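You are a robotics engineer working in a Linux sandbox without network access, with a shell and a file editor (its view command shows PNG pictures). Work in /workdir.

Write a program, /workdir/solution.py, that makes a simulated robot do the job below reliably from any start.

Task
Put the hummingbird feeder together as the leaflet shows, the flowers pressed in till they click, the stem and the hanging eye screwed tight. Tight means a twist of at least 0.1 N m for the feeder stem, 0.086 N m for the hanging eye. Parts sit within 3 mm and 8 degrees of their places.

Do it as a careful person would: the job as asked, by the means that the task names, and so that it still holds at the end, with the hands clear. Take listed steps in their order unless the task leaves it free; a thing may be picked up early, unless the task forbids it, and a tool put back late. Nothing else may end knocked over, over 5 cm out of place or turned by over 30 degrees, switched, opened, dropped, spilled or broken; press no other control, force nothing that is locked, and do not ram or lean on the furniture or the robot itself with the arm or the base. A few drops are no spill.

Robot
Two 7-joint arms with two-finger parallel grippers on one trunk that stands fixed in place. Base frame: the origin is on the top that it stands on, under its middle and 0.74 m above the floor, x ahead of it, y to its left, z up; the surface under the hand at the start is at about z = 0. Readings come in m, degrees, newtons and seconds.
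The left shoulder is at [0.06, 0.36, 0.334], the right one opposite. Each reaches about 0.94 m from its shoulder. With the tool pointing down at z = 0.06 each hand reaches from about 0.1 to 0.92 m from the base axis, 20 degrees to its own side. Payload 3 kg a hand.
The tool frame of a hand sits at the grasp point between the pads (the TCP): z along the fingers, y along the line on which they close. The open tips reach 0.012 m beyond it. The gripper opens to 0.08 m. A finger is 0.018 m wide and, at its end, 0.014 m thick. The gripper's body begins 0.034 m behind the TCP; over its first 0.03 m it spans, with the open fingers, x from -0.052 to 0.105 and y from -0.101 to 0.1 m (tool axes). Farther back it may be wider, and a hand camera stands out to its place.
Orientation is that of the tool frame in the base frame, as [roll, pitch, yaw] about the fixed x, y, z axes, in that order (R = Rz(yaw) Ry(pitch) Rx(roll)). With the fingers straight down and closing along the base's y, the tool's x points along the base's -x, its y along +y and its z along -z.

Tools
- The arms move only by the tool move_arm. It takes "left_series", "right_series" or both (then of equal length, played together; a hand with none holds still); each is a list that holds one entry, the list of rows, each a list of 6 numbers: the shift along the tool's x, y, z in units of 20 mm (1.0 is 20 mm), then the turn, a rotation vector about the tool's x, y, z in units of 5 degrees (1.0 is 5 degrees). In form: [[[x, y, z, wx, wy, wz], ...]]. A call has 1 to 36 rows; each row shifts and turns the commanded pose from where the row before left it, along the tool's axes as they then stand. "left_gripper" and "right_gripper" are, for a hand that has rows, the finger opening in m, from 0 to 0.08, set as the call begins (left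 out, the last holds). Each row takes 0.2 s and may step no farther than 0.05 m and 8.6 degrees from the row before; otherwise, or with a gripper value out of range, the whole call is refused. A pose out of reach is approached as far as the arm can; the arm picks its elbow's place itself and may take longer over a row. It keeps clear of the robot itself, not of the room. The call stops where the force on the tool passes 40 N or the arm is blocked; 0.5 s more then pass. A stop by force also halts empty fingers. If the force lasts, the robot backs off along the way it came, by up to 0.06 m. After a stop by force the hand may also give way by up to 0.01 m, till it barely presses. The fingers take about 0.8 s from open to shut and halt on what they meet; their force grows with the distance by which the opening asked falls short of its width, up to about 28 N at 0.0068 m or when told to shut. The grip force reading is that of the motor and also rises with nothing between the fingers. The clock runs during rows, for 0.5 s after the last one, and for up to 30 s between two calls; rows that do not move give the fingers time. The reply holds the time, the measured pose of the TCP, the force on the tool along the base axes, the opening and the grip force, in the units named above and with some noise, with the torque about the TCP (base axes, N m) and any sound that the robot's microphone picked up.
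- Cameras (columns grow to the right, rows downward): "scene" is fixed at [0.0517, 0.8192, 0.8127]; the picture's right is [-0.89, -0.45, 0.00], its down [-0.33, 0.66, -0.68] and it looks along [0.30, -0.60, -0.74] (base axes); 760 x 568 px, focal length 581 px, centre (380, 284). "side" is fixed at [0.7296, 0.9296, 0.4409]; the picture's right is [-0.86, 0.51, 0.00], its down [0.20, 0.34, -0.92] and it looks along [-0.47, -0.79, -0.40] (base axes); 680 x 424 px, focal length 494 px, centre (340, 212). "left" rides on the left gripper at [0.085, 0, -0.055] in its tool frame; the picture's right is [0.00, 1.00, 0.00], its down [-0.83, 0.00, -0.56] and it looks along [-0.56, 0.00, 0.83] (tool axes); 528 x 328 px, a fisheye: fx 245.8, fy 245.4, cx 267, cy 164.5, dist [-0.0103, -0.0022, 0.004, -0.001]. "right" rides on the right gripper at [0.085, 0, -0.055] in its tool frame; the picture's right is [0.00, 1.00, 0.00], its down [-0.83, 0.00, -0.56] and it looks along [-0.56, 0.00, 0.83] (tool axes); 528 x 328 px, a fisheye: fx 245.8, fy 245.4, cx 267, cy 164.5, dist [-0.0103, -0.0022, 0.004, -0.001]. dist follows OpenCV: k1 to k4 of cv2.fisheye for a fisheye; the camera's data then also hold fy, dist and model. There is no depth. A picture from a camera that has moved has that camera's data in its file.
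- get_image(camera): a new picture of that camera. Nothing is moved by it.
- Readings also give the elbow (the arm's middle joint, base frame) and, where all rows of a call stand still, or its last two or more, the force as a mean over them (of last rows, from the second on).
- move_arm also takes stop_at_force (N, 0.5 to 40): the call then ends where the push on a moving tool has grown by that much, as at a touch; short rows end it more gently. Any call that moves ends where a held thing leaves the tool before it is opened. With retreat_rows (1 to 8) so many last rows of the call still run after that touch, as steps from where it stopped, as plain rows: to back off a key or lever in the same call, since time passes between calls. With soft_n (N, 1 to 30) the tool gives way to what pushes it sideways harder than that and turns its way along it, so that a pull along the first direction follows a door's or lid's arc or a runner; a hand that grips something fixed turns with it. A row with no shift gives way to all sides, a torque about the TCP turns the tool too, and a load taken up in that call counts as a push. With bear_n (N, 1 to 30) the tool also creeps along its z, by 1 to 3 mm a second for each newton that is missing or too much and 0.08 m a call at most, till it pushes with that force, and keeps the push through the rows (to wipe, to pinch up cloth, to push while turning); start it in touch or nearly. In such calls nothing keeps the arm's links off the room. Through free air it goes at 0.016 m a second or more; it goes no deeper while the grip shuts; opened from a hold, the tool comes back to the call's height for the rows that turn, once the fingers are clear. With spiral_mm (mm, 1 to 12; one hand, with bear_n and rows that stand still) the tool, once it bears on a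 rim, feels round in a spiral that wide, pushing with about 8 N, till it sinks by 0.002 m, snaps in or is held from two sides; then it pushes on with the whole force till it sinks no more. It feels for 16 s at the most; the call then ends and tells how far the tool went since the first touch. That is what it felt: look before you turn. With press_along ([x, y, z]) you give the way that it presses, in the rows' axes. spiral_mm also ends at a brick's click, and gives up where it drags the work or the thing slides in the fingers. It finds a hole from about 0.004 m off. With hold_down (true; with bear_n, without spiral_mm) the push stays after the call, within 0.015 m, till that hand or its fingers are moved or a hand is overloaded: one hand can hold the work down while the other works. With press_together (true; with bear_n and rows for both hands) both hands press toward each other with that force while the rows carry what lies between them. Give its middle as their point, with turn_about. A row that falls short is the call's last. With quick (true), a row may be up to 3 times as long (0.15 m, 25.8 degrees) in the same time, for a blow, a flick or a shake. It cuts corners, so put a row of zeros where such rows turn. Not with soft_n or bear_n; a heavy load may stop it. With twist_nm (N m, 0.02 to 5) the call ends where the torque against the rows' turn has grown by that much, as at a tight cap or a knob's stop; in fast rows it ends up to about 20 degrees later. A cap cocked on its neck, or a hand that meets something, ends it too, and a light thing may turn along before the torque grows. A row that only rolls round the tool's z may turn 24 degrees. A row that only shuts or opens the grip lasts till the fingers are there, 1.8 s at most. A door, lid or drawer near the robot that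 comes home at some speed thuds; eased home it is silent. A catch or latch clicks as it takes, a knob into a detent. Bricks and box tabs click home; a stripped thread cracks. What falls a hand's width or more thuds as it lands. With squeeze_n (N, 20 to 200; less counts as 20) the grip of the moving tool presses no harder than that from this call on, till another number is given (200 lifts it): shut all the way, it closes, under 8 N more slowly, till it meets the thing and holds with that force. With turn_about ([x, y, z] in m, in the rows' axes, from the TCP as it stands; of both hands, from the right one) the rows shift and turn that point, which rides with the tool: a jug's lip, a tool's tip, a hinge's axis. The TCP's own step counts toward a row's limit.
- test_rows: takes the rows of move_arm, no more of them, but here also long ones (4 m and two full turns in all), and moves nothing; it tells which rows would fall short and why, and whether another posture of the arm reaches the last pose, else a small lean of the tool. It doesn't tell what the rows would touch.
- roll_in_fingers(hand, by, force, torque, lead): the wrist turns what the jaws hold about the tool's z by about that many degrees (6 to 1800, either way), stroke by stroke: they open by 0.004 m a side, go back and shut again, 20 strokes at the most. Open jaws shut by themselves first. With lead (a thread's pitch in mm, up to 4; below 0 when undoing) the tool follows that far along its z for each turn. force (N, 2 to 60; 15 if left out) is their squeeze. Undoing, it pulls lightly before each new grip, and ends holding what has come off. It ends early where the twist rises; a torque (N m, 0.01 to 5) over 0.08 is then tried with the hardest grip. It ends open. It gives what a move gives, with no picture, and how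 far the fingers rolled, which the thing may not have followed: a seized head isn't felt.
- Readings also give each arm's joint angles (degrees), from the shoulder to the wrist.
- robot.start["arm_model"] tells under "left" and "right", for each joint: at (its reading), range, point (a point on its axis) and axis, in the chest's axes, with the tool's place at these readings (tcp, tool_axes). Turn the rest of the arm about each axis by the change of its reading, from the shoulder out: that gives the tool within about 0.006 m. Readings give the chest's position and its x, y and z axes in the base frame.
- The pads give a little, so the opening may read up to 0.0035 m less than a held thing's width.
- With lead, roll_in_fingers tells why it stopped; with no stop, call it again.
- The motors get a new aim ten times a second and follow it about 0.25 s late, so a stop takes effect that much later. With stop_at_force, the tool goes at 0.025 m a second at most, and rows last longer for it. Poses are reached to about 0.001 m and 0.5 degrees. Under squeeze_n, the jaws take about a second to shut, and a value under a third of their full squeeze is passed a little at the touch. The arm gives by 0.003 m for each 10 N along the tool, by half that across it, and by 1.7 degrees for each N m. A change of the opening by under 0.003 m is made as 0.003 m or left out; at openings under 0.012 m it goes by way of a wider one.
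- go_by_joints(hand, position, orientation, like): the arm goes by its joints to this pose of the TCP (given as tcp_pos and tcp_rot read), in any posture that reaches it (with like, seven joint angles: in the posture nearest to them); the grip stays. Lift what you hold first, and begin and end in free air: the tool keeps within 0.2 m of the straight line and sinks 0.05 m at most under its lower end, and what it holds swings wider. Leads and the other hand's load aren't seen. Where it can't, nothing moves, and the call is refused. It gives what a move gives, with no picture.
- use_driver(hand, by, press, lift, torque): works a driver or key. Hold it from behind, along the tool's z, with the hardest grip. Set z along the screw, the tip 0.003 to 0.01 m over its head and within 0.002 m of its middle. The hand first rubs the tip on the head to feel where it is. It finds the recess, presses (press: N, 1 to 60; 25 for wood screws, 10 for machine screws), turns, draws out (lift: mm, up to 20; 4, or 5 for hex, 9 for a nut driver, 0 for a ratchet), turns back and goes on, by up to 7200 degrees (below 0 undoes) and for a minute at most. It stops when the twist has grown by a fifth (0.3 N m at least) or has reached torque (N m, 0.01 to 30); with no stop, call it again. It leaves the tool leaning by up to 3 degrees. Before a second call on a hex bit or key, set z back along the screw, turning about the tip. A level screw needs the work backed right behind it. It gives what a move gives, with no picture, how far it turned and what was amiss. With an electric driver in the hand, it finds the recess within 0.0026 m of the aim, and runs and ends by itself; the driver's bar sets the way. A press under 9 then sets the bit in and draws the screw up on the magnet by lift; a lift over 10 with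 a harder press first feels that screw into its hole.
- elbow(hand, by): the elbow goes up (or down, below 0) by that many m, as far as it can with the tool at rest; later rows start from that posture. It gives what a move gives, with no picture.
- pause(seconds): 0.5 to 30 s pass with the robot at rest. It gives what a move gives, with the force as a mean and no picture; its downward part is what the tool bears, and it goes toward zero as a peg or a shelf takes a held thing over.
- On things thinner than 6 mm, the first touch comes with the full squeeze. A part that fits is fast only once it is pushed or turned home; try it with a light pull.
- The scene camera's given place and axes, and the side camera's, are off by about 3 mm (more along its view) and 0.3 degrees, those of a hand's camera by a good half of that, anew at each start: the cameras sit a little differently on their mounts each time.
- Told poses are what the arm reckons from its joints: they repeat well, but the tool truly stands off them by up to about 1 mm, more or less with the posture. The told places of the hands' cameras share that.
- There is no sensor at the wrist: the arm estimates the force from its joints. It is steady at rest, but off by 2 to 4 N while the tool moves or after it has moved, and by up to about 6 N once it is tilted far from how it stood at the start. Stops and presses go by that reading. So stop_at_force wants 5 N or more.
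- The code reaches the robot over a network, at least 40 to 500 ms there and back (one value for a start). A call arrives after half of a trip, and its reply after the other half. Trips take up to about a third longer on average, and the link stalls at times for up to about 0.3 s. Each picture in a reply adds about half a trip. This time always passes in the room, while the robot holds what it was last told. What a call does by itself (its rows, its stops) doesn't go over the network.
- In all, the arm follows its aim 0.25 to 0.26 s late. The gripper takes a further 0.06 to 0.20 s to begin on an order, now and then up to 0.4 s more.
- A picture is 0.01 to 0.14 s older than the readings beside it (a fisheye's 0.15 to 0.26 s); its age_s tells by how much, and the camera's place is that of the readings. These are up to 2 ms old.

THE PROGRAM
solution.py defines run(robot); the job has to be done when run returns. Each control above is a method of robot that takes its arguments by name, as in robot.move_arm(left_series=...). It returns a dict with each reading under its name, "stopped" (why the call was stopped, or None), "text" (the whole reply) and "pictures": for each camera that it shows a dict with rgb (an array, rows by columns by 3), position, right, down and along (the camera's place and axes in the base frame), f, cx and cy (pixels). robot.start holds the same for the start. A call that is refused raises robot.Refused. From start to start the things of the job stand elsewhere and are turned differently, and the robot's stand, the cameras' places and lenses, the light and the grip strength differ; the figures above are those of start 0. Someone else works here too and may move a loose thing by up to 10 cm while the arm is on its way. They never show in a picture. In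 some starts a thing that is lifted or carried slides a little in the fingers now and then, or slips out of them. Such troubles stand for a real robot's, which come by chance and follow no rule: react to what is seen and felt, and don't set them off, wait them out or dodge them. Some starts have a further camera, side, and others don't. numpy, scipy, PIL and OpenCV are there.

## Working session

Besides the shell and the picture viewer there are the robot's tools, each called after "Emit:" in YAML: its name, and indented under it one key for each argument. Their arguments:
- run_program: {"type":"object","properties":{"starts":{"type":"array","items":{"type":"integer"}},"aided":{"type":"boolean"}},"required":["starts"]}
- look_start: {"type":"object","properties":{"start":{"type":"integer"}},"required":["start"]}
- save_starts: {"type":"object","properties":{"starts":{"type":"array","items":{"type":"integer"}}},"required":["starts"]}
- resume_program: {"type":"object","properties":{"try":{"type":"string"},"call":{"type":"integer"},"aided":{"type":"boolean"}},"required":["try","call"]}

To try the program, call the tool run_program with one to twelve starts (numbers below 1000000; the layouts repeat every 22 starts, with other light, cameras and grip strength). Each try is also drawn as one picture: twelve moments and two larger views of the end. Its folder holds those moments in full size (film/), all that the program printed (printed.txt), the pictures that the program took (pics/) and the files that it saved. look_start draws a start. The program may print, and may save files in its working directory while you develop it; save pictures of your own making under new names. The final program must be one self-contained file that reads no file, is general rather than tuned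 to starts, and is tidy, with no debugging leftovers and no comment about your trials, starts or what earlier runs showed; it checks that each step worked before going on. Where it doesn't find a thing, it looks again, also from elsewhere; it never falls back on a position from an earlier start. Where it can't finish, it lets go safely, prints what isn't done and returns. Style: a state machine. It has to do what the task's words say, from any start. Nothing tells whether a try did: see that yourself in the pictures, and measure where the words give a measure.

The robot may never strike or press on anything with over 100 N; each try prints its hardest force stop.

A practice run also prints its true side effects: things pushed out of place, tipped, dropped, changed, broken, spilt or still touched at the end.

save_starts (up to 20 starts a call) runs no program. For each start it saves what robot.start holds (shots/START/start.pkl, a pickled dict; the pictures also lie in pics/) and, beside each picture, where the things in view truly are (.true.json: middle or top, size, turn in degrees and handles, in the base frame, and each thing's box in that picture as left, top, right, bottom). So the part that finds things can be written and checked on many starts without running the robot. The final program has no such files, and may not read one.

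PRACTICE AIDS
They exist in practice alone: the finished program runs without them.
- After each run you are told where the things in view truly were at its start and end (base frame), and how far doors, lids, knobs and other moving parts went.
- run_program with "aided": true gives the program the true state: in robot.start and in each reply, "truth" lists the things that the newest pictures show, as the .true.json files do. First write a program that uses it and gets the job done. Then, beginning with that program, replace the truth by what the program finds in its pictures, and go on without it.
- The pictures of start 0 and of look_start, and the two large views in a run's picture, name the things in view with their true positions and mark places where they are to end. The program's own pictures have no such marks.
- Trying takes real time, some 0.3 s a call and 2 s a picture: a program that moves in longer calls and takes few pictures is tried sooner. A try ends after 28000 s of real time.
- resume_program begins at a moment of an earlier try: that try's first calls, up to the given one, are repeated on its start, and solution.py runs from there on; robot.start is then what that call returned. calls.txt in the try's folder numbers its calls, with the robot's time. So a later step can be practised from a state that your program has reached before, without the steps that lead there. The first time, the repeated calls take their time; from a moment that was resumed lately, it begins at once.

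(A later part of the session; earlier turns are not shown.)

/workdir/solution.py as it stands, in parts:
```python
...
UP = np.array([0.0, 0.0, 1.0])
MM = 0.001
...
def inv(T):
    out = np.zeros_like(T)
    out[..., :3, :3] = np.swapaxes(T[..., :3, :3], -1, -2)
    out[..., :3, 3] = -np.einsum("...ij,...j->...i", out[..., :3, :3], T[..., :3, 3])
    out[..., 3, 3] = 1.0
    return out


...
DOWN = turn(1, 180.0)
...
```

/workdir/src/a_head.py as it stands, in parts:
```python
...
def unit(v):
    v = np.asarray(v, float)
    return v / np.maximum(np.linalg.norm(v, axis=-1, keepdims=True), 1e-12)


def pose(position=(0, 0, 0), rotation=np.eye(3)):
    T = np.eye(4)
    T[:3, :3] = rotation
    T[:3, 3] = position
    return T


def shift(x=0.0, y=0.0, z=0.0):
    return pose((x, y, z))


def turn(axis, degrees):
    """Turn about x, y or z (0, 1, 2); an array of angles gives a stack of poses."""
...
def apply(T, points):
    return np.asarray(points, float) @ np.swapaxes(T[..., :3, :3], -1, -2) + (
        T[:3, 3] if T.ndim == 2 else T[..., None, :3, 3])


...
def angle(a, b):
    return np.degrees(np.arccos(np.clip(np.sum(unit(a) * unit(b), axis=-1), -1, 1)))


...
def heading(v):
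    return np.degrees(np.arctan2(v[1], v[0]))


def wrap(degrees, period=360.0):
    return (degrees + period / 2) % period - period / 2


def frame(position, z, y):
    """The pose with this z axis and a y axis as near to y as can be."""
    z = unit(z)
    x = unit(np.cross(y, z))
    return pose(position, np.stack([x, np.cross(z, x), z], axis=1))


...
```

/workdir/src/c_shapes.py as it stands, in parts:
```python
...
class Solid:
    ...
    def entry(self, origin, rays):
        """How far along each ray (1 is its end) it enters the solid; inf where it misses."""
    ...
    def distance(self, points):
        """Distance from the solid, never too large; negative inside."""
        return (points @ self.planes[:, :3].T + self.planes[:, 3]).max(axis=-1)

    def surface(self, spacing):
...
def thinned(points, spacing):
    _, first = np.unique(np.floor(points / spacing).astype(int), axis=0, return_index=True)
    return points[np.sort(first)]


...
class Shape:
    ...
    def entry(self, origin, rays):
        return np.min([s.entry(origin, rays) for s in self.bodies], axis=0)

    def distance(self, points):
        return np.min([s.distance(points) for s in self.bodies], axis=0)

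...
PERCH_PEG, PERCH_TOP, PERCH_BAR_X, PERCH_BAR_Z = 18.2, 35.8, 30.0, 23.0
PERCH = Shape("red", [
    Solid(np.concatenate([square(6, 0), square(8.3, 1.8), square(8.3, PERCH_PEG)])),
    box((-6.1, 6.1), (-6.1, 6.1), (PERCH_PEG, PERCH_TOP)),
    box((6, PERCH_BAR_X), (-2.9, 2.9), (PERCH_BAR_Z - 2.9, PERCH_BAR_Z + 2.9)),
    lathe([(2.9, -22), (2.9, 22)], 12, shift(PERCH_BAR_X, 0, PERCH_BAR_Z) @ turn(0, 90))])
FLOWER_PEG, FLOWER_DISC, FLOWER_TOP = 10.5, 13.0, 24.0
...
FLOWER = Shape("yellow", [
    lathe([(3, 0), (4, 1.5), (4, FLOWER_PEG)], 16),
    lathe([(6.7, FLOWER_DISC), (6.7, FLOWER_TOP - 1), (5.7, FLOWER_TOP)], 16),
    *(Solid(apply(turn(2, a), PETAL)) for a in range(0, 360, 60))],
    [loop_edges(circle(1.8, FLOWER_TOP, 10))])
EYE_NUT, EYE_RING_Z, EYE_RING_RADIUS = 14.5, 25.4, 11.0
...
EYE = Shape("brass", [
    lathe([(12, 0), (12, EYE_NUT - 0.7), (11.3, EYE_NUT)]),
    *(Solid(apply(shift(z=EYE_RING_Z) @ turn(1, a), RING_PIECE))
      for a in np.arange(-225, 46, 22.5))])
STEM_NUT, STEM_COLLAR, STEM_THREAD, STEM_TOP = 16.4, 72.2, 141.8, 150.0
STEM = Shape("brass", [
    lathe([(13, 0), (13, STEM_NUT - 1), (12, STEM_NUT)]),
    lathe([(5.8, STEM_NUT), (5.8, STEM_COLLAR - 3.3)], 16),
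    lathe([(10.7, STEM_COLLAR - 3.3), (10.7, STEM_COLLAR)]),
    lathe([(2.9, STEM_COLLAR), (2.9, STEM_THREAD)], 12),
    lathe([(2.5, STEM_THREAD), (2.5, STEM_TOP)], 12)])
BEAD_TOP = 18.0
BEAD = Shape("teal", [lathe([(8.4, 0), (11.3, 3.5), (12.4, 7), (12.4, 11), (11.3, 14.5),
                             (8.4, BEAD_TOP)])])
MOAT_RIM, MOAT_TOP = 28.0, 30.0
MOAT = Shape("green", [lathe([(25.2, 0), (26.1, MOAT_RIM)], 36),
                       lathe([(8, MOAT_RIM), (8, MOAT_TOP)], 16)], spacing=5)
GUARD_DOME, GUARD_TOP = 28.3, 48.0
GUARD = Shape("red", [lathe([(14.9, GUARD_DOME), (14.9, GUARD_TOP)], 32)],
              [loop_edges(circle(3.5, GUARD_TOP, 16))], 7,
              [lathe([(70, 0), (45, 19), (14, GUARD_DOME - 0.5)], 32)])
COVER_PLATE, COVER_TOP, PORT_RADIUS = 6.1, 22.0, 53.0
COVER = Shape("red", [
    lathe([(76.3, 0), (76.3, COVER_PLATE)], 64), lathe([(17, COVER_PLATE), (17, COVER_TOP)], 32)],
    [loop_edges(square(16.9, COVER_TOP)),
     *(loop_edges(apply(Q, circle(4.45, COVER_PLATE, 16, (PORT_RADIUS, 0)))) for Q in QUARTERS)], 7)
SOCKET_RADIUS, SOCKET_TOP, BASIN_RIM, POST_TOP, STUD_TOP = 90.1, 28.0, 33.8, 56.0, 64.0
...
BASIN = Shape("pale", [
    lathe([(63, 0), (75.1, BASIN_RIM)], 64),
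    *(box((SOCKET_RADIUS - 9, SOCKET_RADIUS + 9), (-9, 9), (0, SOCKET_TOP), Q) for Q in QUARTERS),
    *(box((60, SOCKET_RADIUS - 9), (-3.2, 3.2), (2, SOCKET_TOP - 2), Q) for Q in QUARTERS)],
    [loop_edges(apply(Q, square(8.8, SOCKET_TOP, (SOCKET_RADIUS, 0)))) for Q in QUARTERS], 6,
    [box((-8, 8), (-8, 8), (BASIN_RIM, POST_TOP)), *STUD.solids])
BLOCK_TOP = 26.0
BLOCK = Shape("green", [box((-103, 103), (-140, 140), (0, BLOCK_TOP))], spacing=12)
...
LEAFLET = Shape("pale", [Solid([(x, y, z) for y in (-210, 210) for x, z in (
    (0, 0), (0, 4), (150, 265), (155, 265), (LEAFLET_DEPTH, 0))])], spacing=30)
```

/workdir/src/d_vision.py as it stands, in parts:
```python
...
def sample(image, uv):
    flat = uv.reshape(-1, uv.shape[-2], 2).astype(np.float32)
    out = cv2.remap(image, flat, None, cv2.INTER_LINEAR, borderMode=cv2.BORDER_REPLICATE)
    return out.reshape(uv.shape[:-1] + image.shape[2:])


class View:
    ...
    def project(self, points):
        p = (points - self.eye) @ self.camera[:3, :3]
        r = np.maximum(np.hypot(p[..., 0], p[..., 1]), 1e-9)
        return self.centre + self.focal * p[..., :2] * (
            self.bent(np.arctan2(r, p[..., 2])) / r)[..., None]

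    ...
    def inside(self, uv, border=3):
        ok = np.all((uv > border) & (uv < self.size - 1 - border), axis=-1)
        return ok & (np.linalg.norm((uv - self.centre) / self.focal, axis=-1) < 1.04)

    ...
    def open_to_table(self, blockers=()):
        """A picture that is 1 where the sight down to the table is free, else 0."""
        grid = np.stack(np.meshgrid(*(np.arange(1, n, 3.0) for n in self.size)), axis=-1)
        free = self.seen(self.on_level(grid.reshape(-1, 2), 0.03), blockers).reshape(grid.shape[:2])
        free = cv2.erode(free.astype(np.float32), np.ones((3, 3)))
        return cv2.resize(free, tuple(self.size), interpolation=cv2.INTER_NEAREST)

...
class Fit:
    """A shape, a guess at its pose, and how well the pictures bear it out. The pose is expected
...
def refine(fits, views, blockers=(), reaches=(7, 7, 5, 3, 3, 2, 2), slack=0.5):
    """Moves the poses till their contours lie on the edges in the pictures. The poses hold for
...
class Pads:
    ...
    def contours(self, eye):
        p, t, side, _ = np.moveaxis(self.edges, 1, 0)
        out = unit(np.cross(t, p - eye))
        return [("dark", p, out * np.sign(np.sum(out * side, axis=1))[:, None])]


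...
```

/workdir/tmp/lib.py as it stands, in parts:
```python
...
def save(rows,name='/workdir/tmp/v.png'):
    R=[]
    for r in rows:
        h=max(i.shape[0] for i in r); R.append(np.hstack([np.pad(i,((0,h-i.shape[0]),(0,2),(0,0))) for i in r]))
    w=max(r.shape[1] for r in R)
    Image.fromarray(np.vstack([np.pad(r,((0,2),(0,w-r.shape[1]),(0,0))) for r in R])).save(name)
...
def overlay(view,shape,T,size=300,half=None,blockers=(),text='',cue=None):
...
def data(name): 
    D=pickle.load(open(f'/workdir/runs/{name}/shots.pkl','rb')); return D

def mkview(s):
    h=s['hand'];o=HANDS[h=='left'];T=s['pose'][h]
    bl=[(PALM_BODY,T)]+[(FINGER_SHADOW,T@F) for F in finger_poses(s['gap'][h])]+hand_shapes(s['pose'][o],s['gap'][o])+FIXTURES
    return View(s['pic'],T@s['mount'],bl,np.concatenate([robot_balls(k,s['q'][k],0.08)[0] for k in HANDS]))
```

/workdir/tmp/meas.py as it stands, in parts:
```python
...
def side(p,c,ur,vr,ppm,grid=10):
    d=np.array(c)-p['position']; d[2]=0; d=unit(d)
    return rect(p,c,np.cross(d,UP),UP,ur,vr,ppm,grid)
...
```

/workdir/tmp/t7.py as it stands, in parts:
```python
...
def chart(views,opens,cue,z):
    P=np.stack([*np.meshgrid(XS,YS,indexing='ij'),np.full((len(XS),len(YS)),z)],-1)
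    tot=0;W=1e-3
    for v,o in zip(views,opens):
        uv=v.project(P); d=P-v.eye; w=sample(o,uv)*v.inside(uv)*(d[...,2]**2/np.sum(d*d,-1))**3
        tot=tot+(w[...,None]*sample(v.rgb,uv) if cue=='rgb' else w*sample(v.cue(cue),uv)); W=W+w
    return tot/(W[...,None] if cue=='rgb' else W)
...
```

View /workdir/tmp/v.png

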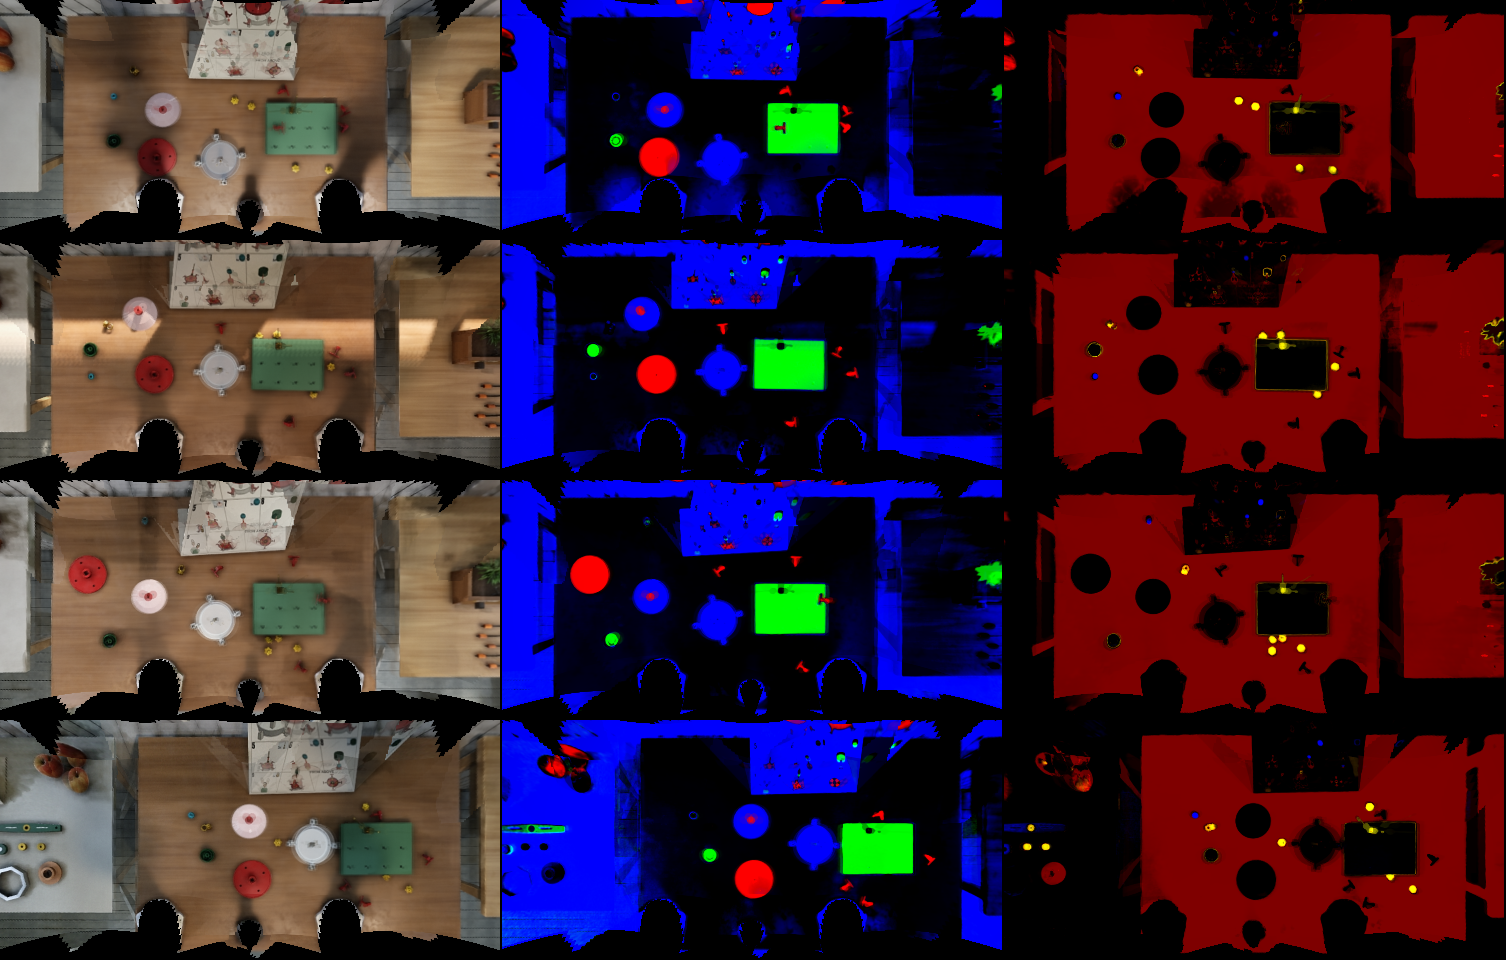

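```bash
cd /workdir; cat > src/g_parts.py <<'E'


# --------------------------------------------------------------------------------------------
# The parts of the kit and the ways to hold them
# --------------------------------------------------------------------------------------------

class Grip:
    """The tool's pose in the frame of the part, the width between the pads, and a rating."""

    def __init__(self, T, width, cost, fitting):
        self.T, self.width, self.cost, self.fitting = T, width, cost, fitting


def grips(at, width, spins, leans, cost=0.0, fitting=False, back=None):
    """Grips that come down the z axis of the frame at (mm) and close along its y, spun about
    that z and leaning about that y. With back, the finger tips stay that far above its origin."""
    found = []
    for spin, lean in product(spins, leans):
        T = turn(1, lean) @ DOWN
        if back is not None:
            T = shift(z=(back + max(12 * T[2, 2] * -1, -4) + 9 * abs(T[2, 0])) * MM) @ T
        T = pose(at[:3, 3] * MM, at[:3, :3]) @ turn(2, spin) @ T
        found.append(Grip(T, width * MM, cost + 0.25 * (min(abs(lean), 60) / 45) ** 2, fitting))
    return found


def orientations(period, step, most_tilt):
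    """Turns that cover all the ways in which a part with this symmetry about z can lie."""
    count = int(41253 / step ** 2)
    tilts = np.degrees(np.arccos(np.linspace(1, -1, count)))
    leanings = (turn(2, np.arange(count) * 137.508) @ turn(1, tilts)
                @ turn(2, np.arange(count) * -137.508))[tilts <= most_tilt]
    rolls = turn(2, np.arange(0, max(period, 1), step))
    return (leanings[:, None] @ rolls).reshape(-1, 4, 4)[:, :3, :3].astype(np.float32)


class Part:
    """A kind of part. It looks the same after a turn of period degrees about its z (0: any)."""

    def __init__(self, name, shape, period, holds, step=15, most_tilt=180, slide=0.0):
        self.name, self.shape, self.period, self.grips = name, shape, period, holds
        self.turns = orientations(period, step, most_tilt)
        self.slide = slide * MM
        self.cell = max(np.linalg.norm(s.corners - shape.middle, axis=1).max()
                        for s in shape.solids) / 14
        self.dots = (thinned(np.concatenate([s.surface(self.cell) for s in shape.solids]),
                             0.8 * self.cell) - shape.middle).astype(np.float32)


ALL_ROUND, BOTH_WAYS, SIDES = range(0, 360, 15), (0, 180), (0, 90, 180, 270)
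COARSE_ROUND = range(0, 360, 30)
FLIP = turn(0, 180)
BAR = shift(PERCH_BAR_X, 0, PERCH_BAR_Z)

PERCHES = Part("perch", PERCH, 360, [
    *grips(shift(z=PERCH_PEG), 12.2, BOTH_WAYS, range(-48, 49, 8), fitting=True, back=1.5),
    *grips(shift(z=PERCH_PEG) @ FLIP, 8.3, SIDES, range(-90, 91, 15), 0.1, back=3.5),
    *grips(shift(z=26), 12.2, BOTH_WAYS, (-180, -150, -120, -90, -70, 70, 90, 120, 150), 0.4),
    *(grip for side in (-90, 90) for grip in grips(
        BAR @ turn(0, side), 5.8, range(0, 360, 45), range(-75, 76, 25), 0.3, back=8)),
    *grips(BAR, 44, BOTH_WAYS, range(0, 360, 20), 0.6)])

FLOWERS = Part("feeding flower", FLOWER, 60, [
    *grips(shift(z=FLOWER_DISC), 13.4, ALL_ROUND, range(-50, 51, 10), fitting=True, back=0.8),
    *grips(shift(z=FLOWER_PEG) @ FLIP, 8, COARSE_ROUND, range(-90, 91, 15), 0.1, back=1),
    *grips(shift(z=FLOWER_DISC), 13.4, COARSE_ROUND, (-90, -70, 70, 90), 0.5, back=0.8)])

COVERS = Part("feeder cover", COVER, 0, grips(
    shift(z=COVER_PLATE), 34, ALL_ROUND, range(-40, 41, 10), fitting=True, back=2), 7, 45)

STEMS = Part("feeder stem", STEM, 0, [
    *grips(shift(z=STEM_TOP - 24), 5.8, ALL_ROUND, (0,), fitting=True),
    *grips(shift(z=STEM_COLLAR - 30), 11.6, ALL_ROUND, (-120, -105, -90, 90, 105, 120))], 5)

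GUARDS = Part("rain guard", GUARD, 0, grips(
    shift(z=GUARD_DOME), 29.8, ALL_ROUND, range(-45, 46, 15), fitting=True, back=2),
    most_tilt=0, slide=38)

BEADS = Part("bead", BEAD, 0, [
    *(grip for at in (np.eye(4), shift(z=BEAD_TOP) @ FLIP) for grip in grips(
        at, 24.8, COARSE_ROUND, (-20, 0, 20), fitting=at[2, 2] > 0, back=2)),
    *grips(shift(z=BEAD_TOP / 2), 24.8, COARSE_ROUND, (-90, -60, 60, 90), 0.3),
    *grips(shift(z=BEAD_TOP / 2) @ turn(0, 90), 18, (0,), COARSE_ROUND, 0.3)], slide=20)

MOATS = Part("ant moat", MOAT, 0, [
    *grips(np.eye(4), 51.6, ALL_ROUND, range(-30, 31, 15), fitting=True, back=6),
    *grips(shift(z=MOAT_RIM) @ FLIP, 51.2, COARSE_ROUND, (-30, 0, 30), 0.1, back=10),
    *grips(shift(z=14), 51.4, COARSE_ROUND, (-120, -90, -60, 60, 90, 120), 0.2)], slide=5)

EYES = Part("hanging eye", EYE, 180, [
    *grips(shift(z=EYE_NUT), 4.2, BOTH_WAYS, (0,), fitting=True, back=2.5),
    *grips(shift(z=EYE_NUT) @ FLIP, 24, COARSE_ROUND, range(-120, 121, 15), back=0.5),
    *grips(shift(z=EYE_RING_Z + 3), 4.2, BOTH_WAYS, (-90, -60, -30, 30, 60, 90), 0.5)])
E
cat > src/h_find.py <<'E'


# --------------------------------------------------------------------------------------------
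# Finding things in the pictures
# --------------------------------------------------------------------------------------------

CELL = 0.004
FLAT = (20, 20, 0.3, 0.1, 0.1, 15)


class Chart:
    """What several views show on a level over the table, as a map with x down and y across."""

    def __init__(self, views, blockers=(), low=(-0.08, -1.0), high=(0.84, 1.0)):
        self.views, self.low = views, np.array(low)
        self.xy = np.stack(np.meshgrid(*(np.arange(a, b, CELL) for a, b in zip(low, high)),
                                       indexing="ij"), axis=-1)
        self.open = [view.open_to_table(blockers) for view in views]
        self.valid = np.ones(self.xy.shape[:2], bool)

    def points(self, z):
        return np.dstack([self.xy, np.broadcast_to(z, self.valid.shape)])

    def map(self, cue, z):
        points, total, weights = self.points(z), 0.0, 1e-3
        for view, open_sight in zip(self.views, self.open):
            uv, rays = view.project(points), unit(points - view.eye)
            weight = sample(open_sight, uv) * view.inside(uv) * rays[..., 2] ** 6
            total, weights = total + weight * sample(view.cue(cue), uv), weights + weight
        return (total / weights * self.valid).astype(np.float32)

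    def covered(self, shape, T, z, margin):
        return shape.distance(apply(inv(T), self.points(z))) < margin

    def spots(self, image, z, least, most):
        """The middles of the patches whose area lies within these mm², largest first."""
        core = cv2.blur(image, (3, 3)) > 0.3
        labels, count = ndimage.label(core)
        numbers = np.arange(1, count + 1)
        areas = ndimage.sum(image, labels, numbers) * (CELL / MM) ** 2
        points = self.points(z)
        return [np.average(points[labels == n], axis=0, weights=image[labels == n])
                for n in numbers[np.argsort(-areas)] if least < areas[n - 1] < most]

    def best_match(self, image, *zones):
        """Where the map agrees best with zones of (weight, test of the offsets x and y in mm)."""
        x, y = np.mgrid[-70:71, -70:71] * CELL / MM
        kernel = sum(weight * test(x, y) / test(x, y).sum() for weight, test in zones)
        score = cv2.filter2D(image, -1, kernel, borderType=cv2.BORDER_CONSTANT)
        best = np.unravel_index(np.argmax(score), score.shape)
        return self.xy[best], score[best]


def ring(inner, outer):
    return lambda x, y: (np.hypot(x, y) >= inner) & (np.hypot(x, y) < outer)


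def strip(near, far, inner, outer):
    return lambda x, y: (x >= near) & (x < far) & (np.abs(y) >= inner) & (np.abs(y) < outer)


def nearest_views(views, point, count=3):
    seeing = [view for view in views if view.seen(point[None])[0]]
    return sorted(seeing, key=lambda view: np.linalg.norm(view.eye - point))[:count]


def best_fit(shape, guesses, views, blockers=(), sigma=FLAT):
    views = nearest_views(views, apply(guesses[0], shape.middle)) or views
    fits = [refine([Fit(shape, T, sigma)], views, blockers, slack=1) for T in guesses]
    return max(fits, key=lambda fit: fit.support)


def table_ends(chart):
    """The y at which the robot's own table ends on either side."""
    rows = (chart.xy[:, 0, 0] > 0.1) & (chart.xy[:, 0, 0] < 0.68)
    wood = chart.map("wood", 0)[rows].mean(axis=0) + chart.map("red", 0)[rows].mean(axis=0)
    ys = chart.xy[0, :, 1]
    gaps = ys[(wood < 0.3) & (np.abs(ys) > 0.42) & (
        chart.map("green", 0)[rows].mean(axis=0) < 0.1)]
    return max(gaps[gaps < 0], default=-1.0), min(gaps[gaps > 0], default=1.0)


def find_leaflet(chart):
    far = chart.xy[..., 0] > 0.4
    xy, score = chart.best_match(
        chart.map("pale", 0.005) * far, (1, strip(5, 60, 0, 210)), (-0.7, strip(-35, -5, 0, 210)),
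        (-0.3, strip(0, 40, 225, 275)))
    if score > 0.4:
        return best_fit(LEAFLET, [pose((*xy, 0)) @ turn(2, a) for a in (-4, 0, 4)], chart.views)
    return None


def find_block(chart):
    green = chart.map("green", BLOCK_TOP * MM) > 0.5
    labels, _ = ndimage.label(ndimage.binary_opening(green, iterations=2))
    sizes = np.bincount(labels.ravel())[1:]
    if sizes.max(initial=0) * CELL ** 2 < 0.02:
        return None
    xy, (a, b), yaw = cv2.minAreaRect(chart.xy[labels == np.argmax(sizes) + 1].astype(np.float32))
    return best_fit(BLOCK, [pose((*xy, 0)) @ turn(2, yaw + 90 * (a > b))], chart.views)


def find_basin(chart, blockers=()):
    pale = chart.map("pale", SOCKET_TOP * MM)
    red = cv2.dilate(chart.map("red", GUARD_TOP * MM), np.ones((7, 7)))
    xy, score = chart.best_match(pale - 2 * red, (0.3, ring(0, 25)), (0.7, ring(25, 70)),
                                 (-1, ring(80, 105)))
    if score < 0.3:
        return None
    x, y = np.moveaxis((chart.xy - xy) / MM, 2, 0)
    sockets = np.sum((pale * np.exp(4j * np.arctan2(y, x)))[ring(83, 99)(x, y)])
    yaw = np.degrees(np.angle(sockets)) / 4
    return best_fit(BASIN, [pose((*xy, 0)) @ turn(2, yaw + a) for a in (-4, 4)], chart.views,
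                    blockers)


def find_upright(chart, shape, heights, floor):
    """Where something slim of this shape's colour stands, seen on all of these levels."""
    image = np.mean([cv2.dilate(chart.map(shape.cue, z), np.ones((2, 2))) for z in heights], axis=0)
    image = cv2.blur(image, (2, 2))
    best = np.unravel_index(np.argmax(image), image.shape)
    return pose((*chart.xy[best], floor(chart.xy[best])))


class Patch:
    """The pixels round a point, on a square grid across the line of sight: what speaks for the
    part being there (up to 1) and what against (down to -1)."""

    def __init__(self, view, centre, cue, cell, half, blockers):
        self.view, self.blockers, self.cell = view, blockers, cell
        self.axes = frame(centre, centre - view.eye, view.camera[:3, 1])[:3, :3]
        self.distance = np.linalg.norm(centre - view.eye)
        grid = np.mgrid[-half:half, -half:half].reshape(2, -1).T + 0.5
        self.points = centre + grid * cell @ self.axes[:, :2].T
        uv = view.project(self.points)
        self.colour = sample(view.cue(cue), uv[None])[0]
        alike = [(shape, T) for shape, T in blockers if shape.cue == cue]
        telling = view.seen(view.eye + 2 * (self.points - view.eye) * 0.6, alike)
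        against = np.where(view.seen(self.points, blockers), 1.0, 0.15)
        self.evidence = np.where(telling, self.colour - (1 - self.colour) * against, -0.1)

    def rate(self, shape, T):
        """The evidence within the visible outline in mm², and that outline's area."""
        eye = apply(inv(T), self.view.eye)
        rays = apply(inv(T), self.points) - eye
        depth = np.min([solid.entry(eye, rays) for solid in shape.solids], axis=0)
        met = np.flatnonzero(np.isfinite(depth))
        hits = apply(T, eye + rays[met] * depth[met, None] * 0.995)
        met = met[self.view.seen(hits, self.blockers)]
        return np.array([self.evidence[met].sum(), len(met)]) * (self.cell / MM) ** 2


def hole_contrast(shape, T, views, blockers=()):
    """From -1 where the holes that should show are missing to 1 where they are plainly dark."""
    contrasts = []
    for view in views:
        for cue, points, outward in shape.contours(apply(inv(T), view.eye))[1:]:
            points, outward = apply(T, points), outward @ T[:3, :3].T
            seen = view.seen(points, blockers)
            if seen.sum() > 4:
                inner, outer = (sample(view.cue(cue), view.project(
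                    points[seen] + side * 1.5 * MM * outward[seen])[None]) for side in (-1, 1))
                contrasts.append(np.clip(np.mean(inner - outer) / 0.2 - 1, -1, 1))
    return np.mean(contrasts) if contrasts else 0.0


def rough_poses(part, centre, views, blockers, ground, count):
    """The poses whose outlines match the colour near this point best, as different as can be."""
    half, play = 16, 7
    number = np.arange(len(part.turns))
    total, rows, aims = np.zeros(len(number)), [], []
    for view in views:
        patch = Patch(view, centre, part.shape.cue, part.cell, half + play, blockers)
        p = part.dots @ (np.swapaxes(part.turns, 1, 2) @ patch.axes.astype(np.float32))
        cells = p[..., :2] / (part.cell * (1 + p[..., 2:] / patch.distance)) * 0.95 + half
        cells = np.clip(cells.astype(int), 0, 2 * half - 1)
        outline = np.zeros((len(number), 4 * half * half), np.float32)
        outline[number[:, None], cells[..., 0] * 2 * half + cells[..., 1]] = 1
        windows = np.lib.stride_tricks.sliding_window_view(
            patch.evidence.reshape(2 * (half + play), -1).astype(np.float32), (2 * half,) * 2)
        scores = outline @ windows.reshape(-1, 4 * half * half).T
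        total += scores.max(axis=1)
        rows += list(patch.axes.T[:2])
        aims += list((np.array(np.divmod(scores.argmax(axis=1), 2 * play + 1)) - play) * part.cell)
    lowest = (part.turns[:, 2] @ (part.shape.corners - part.shape.middle).T).min(axis=1)
    rows, aims = np.array(rows + [0.25 * UP]), np.array(aims + [0.25 * (ground - lowest - centre[2])])
    offsets = np.linalg.lstsq(rows, aims, rcond=None)[0]
    total -= 2 * np.minimum(np.sum((rows @ offsets - aims) ** 2, axis=0) / part.cell ** 2, 9)
    found = []
    for _ in range(count):
        best = np.argmax(total)
        if np.isinf(total[best]):
            break
        R = part.turns[best].astype(float)
        found.append(pose(centre + offsets[:, best] - R @ part.shape.middle,
                          Rotation.from_matrix(R).as_matrix()))
        alike = angle(part.turns[:, :, 2], R[:, 2]) < 25
        if part.period > 90:
            alike &= np.abs(wrap(angle(part.turns[:, :, 0], R[:, 0]), part.period)) < 25
        total[alike] = -np.inf
    return found


def appraise(fit, part, views, blockers):
    """Gives the fit its score, by which it compares with others, and its share of true colour."""
    centre = apply(fit.T, part.shape.middle)
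    rates = np.array([Patch(view, centre, part.shape.cue, part.cell / 2, 32, blockers).rate(
        part.shape, fit.T) for view in views])
    fit.purities = rates[:, 0] / np.maximum(rates[:, 1], 1)
    fit.score = (rates[:, 0].mean() * (0.5 + 0.5 * fit.support)
                 + 30 * hole_contrast(part.shape, fit.T, views, blockers))
    return fit


def find_pose(part, centre, views, blockers, ground, count=5):
    """The best pose of this part near the point, however it lies."""
    guesses = rough_poses(part, centre, views, blockers, ground, count)
    if part is COVERS:
        guesses = [max((T @ turn(2, a) for a in range(0, 90, 3)),
                       key=lambda T: hole_contrast(COVER, T, views, blockers))
                   for T in (refine([Fit(COVER, guesses[0])], views, blockers).T,)]
    fits = [refine([Fit(part.shape, T, (8, 8, 8, 20, 20, 20))], views, blockers, (5, 5, 3, 3, 2, 2))
            for T in guesses]
    return max((appraise(fit, part, views, blockers) for fit in fits), key=lambda fit: fit.score)
E
cat > tmp/t8.py <<'E'
exec(open('tmp/lib.py').read())
for p in (PERCHES,FLOWERS,COVERS,STEMS,GUARDS,BEADS,MOATS,EYES): print(p.name,len(p.turns),len(p.dots),len(p.grips),round(p.cell*1000,2))
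KIND=dict(perch=[PERCHES],flower=[FLOWERS,EYES],eye=[FLOWERS,EYES],cover=[COVERS],guard=[GUARDS],bead=[BEADS],moat=[MOATS],stem=[STEMS])
BB=dict(perch=(13.4,0,17.9),flower=(0,0,12),eye=(0,0,19.3),cover=(0,0,11),guard=(0,0,24),bead=(0,0,9),moat=(0,0,15),stem=(0,0,75))
ims=[]
for name in sys.argv[1:]:
    D=data(name); V=[mkview(s) for s in D['shots'] if s['tag']=='survey']
    t=time.time(); ch=Chart(V); ends=table_ends(ch); ch.valid&=(ch.xy[...,1]>ends[0])&(ch.xy[...,1]<ends[1])
    L=find_leaflet(ch); B=find_block(ch); ch.valid&=~ch.covered(LEAFLET,L.T,0.004,0.01); Ba=find_basin(ch)
    tr={t_['name'].split()[-1]:t_ for t_ in D['truth']}
    print(name,np.round(ends,2),'%.1fs'%(time.time()-t),'leaf',apply(L.T,[.0965,0,0])[:2],round(heading(L.T[:3,0]),1),round(L.support,2),tr['leaflet']['centre'][:2],tr['leaflet']['yaw'],'| block',B.T[:2,3],round(heading(B.T[:3,0]),1),round(B.support,2),tr.get('block',{}).get('size'),'| basin',(Ba.T[:2,3]-tr['basin']['centre'][:2])*1000,round(wrap(heading(Ba.T[:3,0])-tr['basin']['yaw'],90),1),round(Ba.support,2))
    bl=[(BLOCK,B.T),(LEAFLET,L.T)]
    by={}
    for s in D['shots']:
        if isinstance(s['tag'],tuple): by.setdefault((s['tag'][0],tuple(s['tag'][1])),[]).append(s)
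    for (n,c),ss in by.items():
        if n=='basin': continue
        c=np.array(c); vs=[mkview(s) for s in ss]; t=time.time()
        if len(vs)<2 and n in('guard','bead','moat','stem'): vs+=nearest_views(V,c,1)
        g=0.026 if BLOCK.distance(apply(inv(B.T),[*c[:2],0.01]))<0 else 0
        seed=c+np.array([.003,-.003,0]); 
        if n in('perch','flower','eye'): seed[2]=g+0.012
        if n=='guard': seed[2]=0.038
        if n=='stem': seed[2]=0.006+STEM.middle[2]
        fs=[find_pose(p,seed,vs,bl,g) for p in KIND[n]]; k=np.argmax([f.score for f in fs]); f=fs[k]
        tt=[t_ for t_ in D['truth'] if np.allclose(t_['centre'],c)][0]
        print('  %-6s %-14s'%(n,KIND[n][k].name),(apply(f.T,np.array(BB[n])*MM)-c).round(4)*1000,'tilt %.0f/%.0f sup %.2f'%(angle(f.T[:3,2],UP),tt['tilt'],f.support),f.purities.round(2),[round(f.score) for f in fs],'%.1fs'%(time.time()-t))
        if n in('perch','flower','eye'): ims+=[overlay(v,f.shape,f.T,128,blockers=bl) for v in vs]
grid(ims,12)
E
python tmp/t8.py 008_start0 008_start3 008_start6 008_start12
```

```text
perch 4392 815 244 2.29
feeding flower 732 2795 468 1.11
feeder cover 124 1605 216 5.47
feeder stem 1650 176 168 7.51
rain guard 1 2482 168 1.28
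bead 183 3063 132 0.9
ant moat 183 2556 228 2.1
hanging eye 2196 1330 218 1.61
008_start0 [-0.55  0.75] 2.2s leaf [0.632 0.031] -1.1 0.85 [0.631, 0.032] -91.0 | block [ 0.338 -0.205] -0.1 0.7 [0.28, 0.2, 0.026] | basin [-0.641 -1.282] -0.1 0.77
  flower feeding flower [ 0.2 -0.1  0.3] tilt 2/0 sup 0.96 [0.93 0.94] [550, 432] 1.2s
  guard  rain guard     [ 0.   0.  -0.5] tilt 0/0 sup 0.98 [0.89 0.92] [757] 0.1s
  cover  feeder cover   [-0.2  0.1  0.3] tilt 0/0 sup 0.97 [0.98] [15919] 0.1s
  eye    hanging eye    [ 0.1 -1.  -2.4] tilt 89/91 sup 0.69 [0.93 0.81] [168, 468] 1.0s
  moat   ant moat       [ 0.7  0.9 -1.1] tilt 1/0 sup 0.67 [0.49 0.48] [969] 0.3s
  bead   bead           [ 0.2 -0.6  0.5] tilt 65/0 sup 0.95 [0.86 0.81] [388] 0.2s
  perch  perch          [ 0.2 -1.  -0.6] tilt 35/36 sup 0.91 [0.96 0.9 ] [598] 0.6s
  perch  perch          [ 0.1 -0.4 -0.4] tilt 90/90 sup 0.86 [0.97 0.91] [643] 0.5s
  flower feeding flower [0.6 0.3 0.9] tilt 180/180 sup 0.96 [0.93 0.94] [510, 424] 1.2s
  stem   feeder stem    [-0.2  0.2 -2. ] tilt 0/0 sup 0.80 [0.69 0.92] [627] 0.4s
  perch  perch          [ 0.6 -0.3 -1.4] tilt 36/36 sup 0.96 [0.97 0.95] [636] 0.5s
  perch  perch          [ 0.3 -0.6 -1.7] tilt 3/3 sup 0.98 [0.87 0.82] [534] 0.4s
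  flower feeding flower [ 0.6 -0.5  0.5] tilt 1/0 sup 0.98 [0.98 0.95] [572, 453] 1.2s
008_start3 [-0.51  0.8 ] 2.1s leaf [0.675 0.11 ] 0.0 0.93 [0.674, 0.11] -90.0 | block [ 0.354 -0.152] 179.0 0.69 [0.28, 0.2, 0.026] | basin [0.953 0.227] 0.0 0.81
  perch  perch          [-0.8  0.2 -1.9] tilt 36/36 sup 0.87 [0.97 0.87] [557] 0.7s
  cover  feeder cover   [-0.2  0.4  0.1] tilt 0/0 sup 0.99 [0.98 0.98] [15769] 0.2s
  guard  rain guard     [-0.4 -0.6 -0.7] tilt 0/0 sup 0.99 [0.98 0.89] [850] 0.1s
  eye    hanging eye    [-0.1 -0.1 -1.6] tilt 91/91 sup 0.61 [0.36 0.72] [85, 294] 0.9s
  bead   bead           [ 0.5  0.9 -0.2] tilt 86/0 sup 0.79 [0.56 0.7 ] [247] 0.2s
  moat   ant moat       [-0.5 -0.3 -1.2] tilt 176/0 sup 0.79 [0.78 0.74] [1654] 0.3s
  perch  perch          [-0.2 -0.6 -0.3] tilt 36/36 sup 0.83 [0.94 0.96] [593] 0.6s
  perch  perch          [ 0.5 -0.4 -0.2] tilt 157/157 sup 0.86 [0.84 0.93] [502] 0.5s
  flower feeding flower [-0.1  0.1 -0.2] tilt 3/0 sup 0.94 [1.   0.82] [515, 392] 1.0s
  flower feeding flower [-0.6  0.4  1.5] tilt 1/0 sup 0.88 [0.84] [506, 381] 0.7s
  perch  perch          [ 0.   0.1 -0.9] tilt 35/36 sup 0.87 [0.96 0.95] [570] 0.6s
  stem   feeder stem    [ 0.1  0.3 -1. ] tilt 0/0 sup 0.82 [0.9  0.68] [662] 0.4s
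  flower feeding flower [ 0.6 -0.2  0.8] tilt 1/0 sup 0.92 [0.93 0.94] [523, 398] 1.2s
  flower feeding flower [ 0.2  0.1 -0.1] tilt 51/49 sup 0.95 [0.86 0.92] [436, 379] 1.1s
008_start6 [-0.51  0.8 ] 2.1s leaf [0.657 0.071] 3.5 0.87 [0.657, 0.072] -87.0 | block [ 0.332 -0.155] 180.0 0.65 [0.28, 0.2, 0.026] | basin [-1.041 -0.883] -0.3 0.87
  perch  perch          [ 0.2  0.  -0.3] tilt 36/36 sup 0.78 [0.86 0.84] [540] 0.6s
  eye    hanging eye    [-1.3  0.7 -1.2] tilt 94/91 sup 0.72 [0.95 0.83] [145, 500] 1.0s
  guard  rain guard     [-0.2 -0.5 -1. ] tilt 1/0 sup 0.99 [0.91 0.87] [754] 0.1s
  bead   bead           [ 0.6 -0.7 -3.7] tilt 70/0 sup 0.70 [ 0.48 -0.05] [83] 0.2s
  cover  feeder cover   [-0.6 -0.5 -0.4] tilt 0/0 sup 0.96 [0.99 0.99] [16822] 0.2s
  perch  perch          [-0.2  0.1 -0.7] tilt 10/10 sup 0.91 [0.86 0.83] [572] 0.6s
  flower feeding flower [ 0.  -0.2  0.5] tilt 1/0 sup 0.97 [0.98 0.86] [549, 462] 1.1s
  perch  perch          [ 0.3  0.4 -1. ] tilt 36/36 sup 0.87 [0.96 0.96] [629] 0.5s
  stem   feeder stem    [-0.1 -0.4 -0.3] tilt 0/0 sup 0.88 [0.78 0.84] [652] 0.4s
  flower feeding flower [-0.2 -0.   0.4] tilt 3/0 sup 0.90 [1.   0.72] [465, 416] 1.2s
  flower feeding flower [0.  0.2 0.6] tilt 119/123 sup 0.72 [0.65 0.66] [225, 207] 1.1s
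  flower feeding flower [ 0.5 -0.1  0.5] tilt 4/0 sup 0.89 [0.99 0.81] [496, 372] 1.3s
008_start12 [-0.86  0.45] 2.0s leaf [ 0.658 -0.207] 1.5 0.93 [0.657, -0.205] -89.0 | block [ 0.338 -0.506] 0.1 0.68 [0.28, 0.2, 0.026] | basin [-0.444 -1.639] -0.5 0.81
  guard  rain guard     [-0.6 -0.9 -0.1] tilt 1/0 sup 0.99 [0.94 0.86] [764] 0.1s
  moat   ant moat       [ 1.3 -0.5 -3.4] tilt 6/0 sup 0.67 [0.8  0.79] [1584] 0.3s
  eye    hanging eye    [-1.  -0.  -1.7] tilt 93/91 sup 0.69 [0.88 0.9 ] [198, 491] 1.3s
  bead   bead           [-0.9 -1.4  1.5] tilt 24/0 sup 0.73 [0.72 0.69] [294] 0.3sTraceback (most recent call last):
  File "/workdir/tmp/t8.py", line 25, in <module>
    fs=[find_pose(p,seed,vs,bl,g) for p in KIND[n]]; k=np.argmax([f.score for f in fs]); f=fs[k]
                                           ~~~~^^^
KeyError: 'apple'
```

```bash
cd /workdir; cat > tmp/t9.py <<'E'
exec(open('tmp/lib.py').read())
ims=[]
for n in (0,3,6,12):
    D=data(f'008_start{n}'); r=[]
    for k in('bead','moat','eye'):
        ss=[s for s in D['shots'] if isinstance(s['tag'],tuple) and s['tag'][0]==k]
        if not ss: r+=[np.zeros((200,200,3),np.uint8)]*2; continue
        c=ss[0]['tag'][1]; vs=[mkview(s) for s in ss]
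        if k=='eye':
            f=find_pose(EYES,c,vs,[],0); T=f.T; sh=EYE
            r+=[overlay(v,sh,T,200) for v in vs]+[overlay(vs[-1],sh,T,200,cue='brass')]
        else:
            sh=BEAD if k=='bead' else MOAT; T=refine([Fit(sh,pose([*c[:2],0]),FLAT)],vs).T
            r+=[overlay(vs[0],sh,T,200),overlay(vs[0],sh,T,200,cue=sh.cue)]
    ims.append(r)
save(ims)
E
python tmp/t9.py
```

```text
(no output)
```

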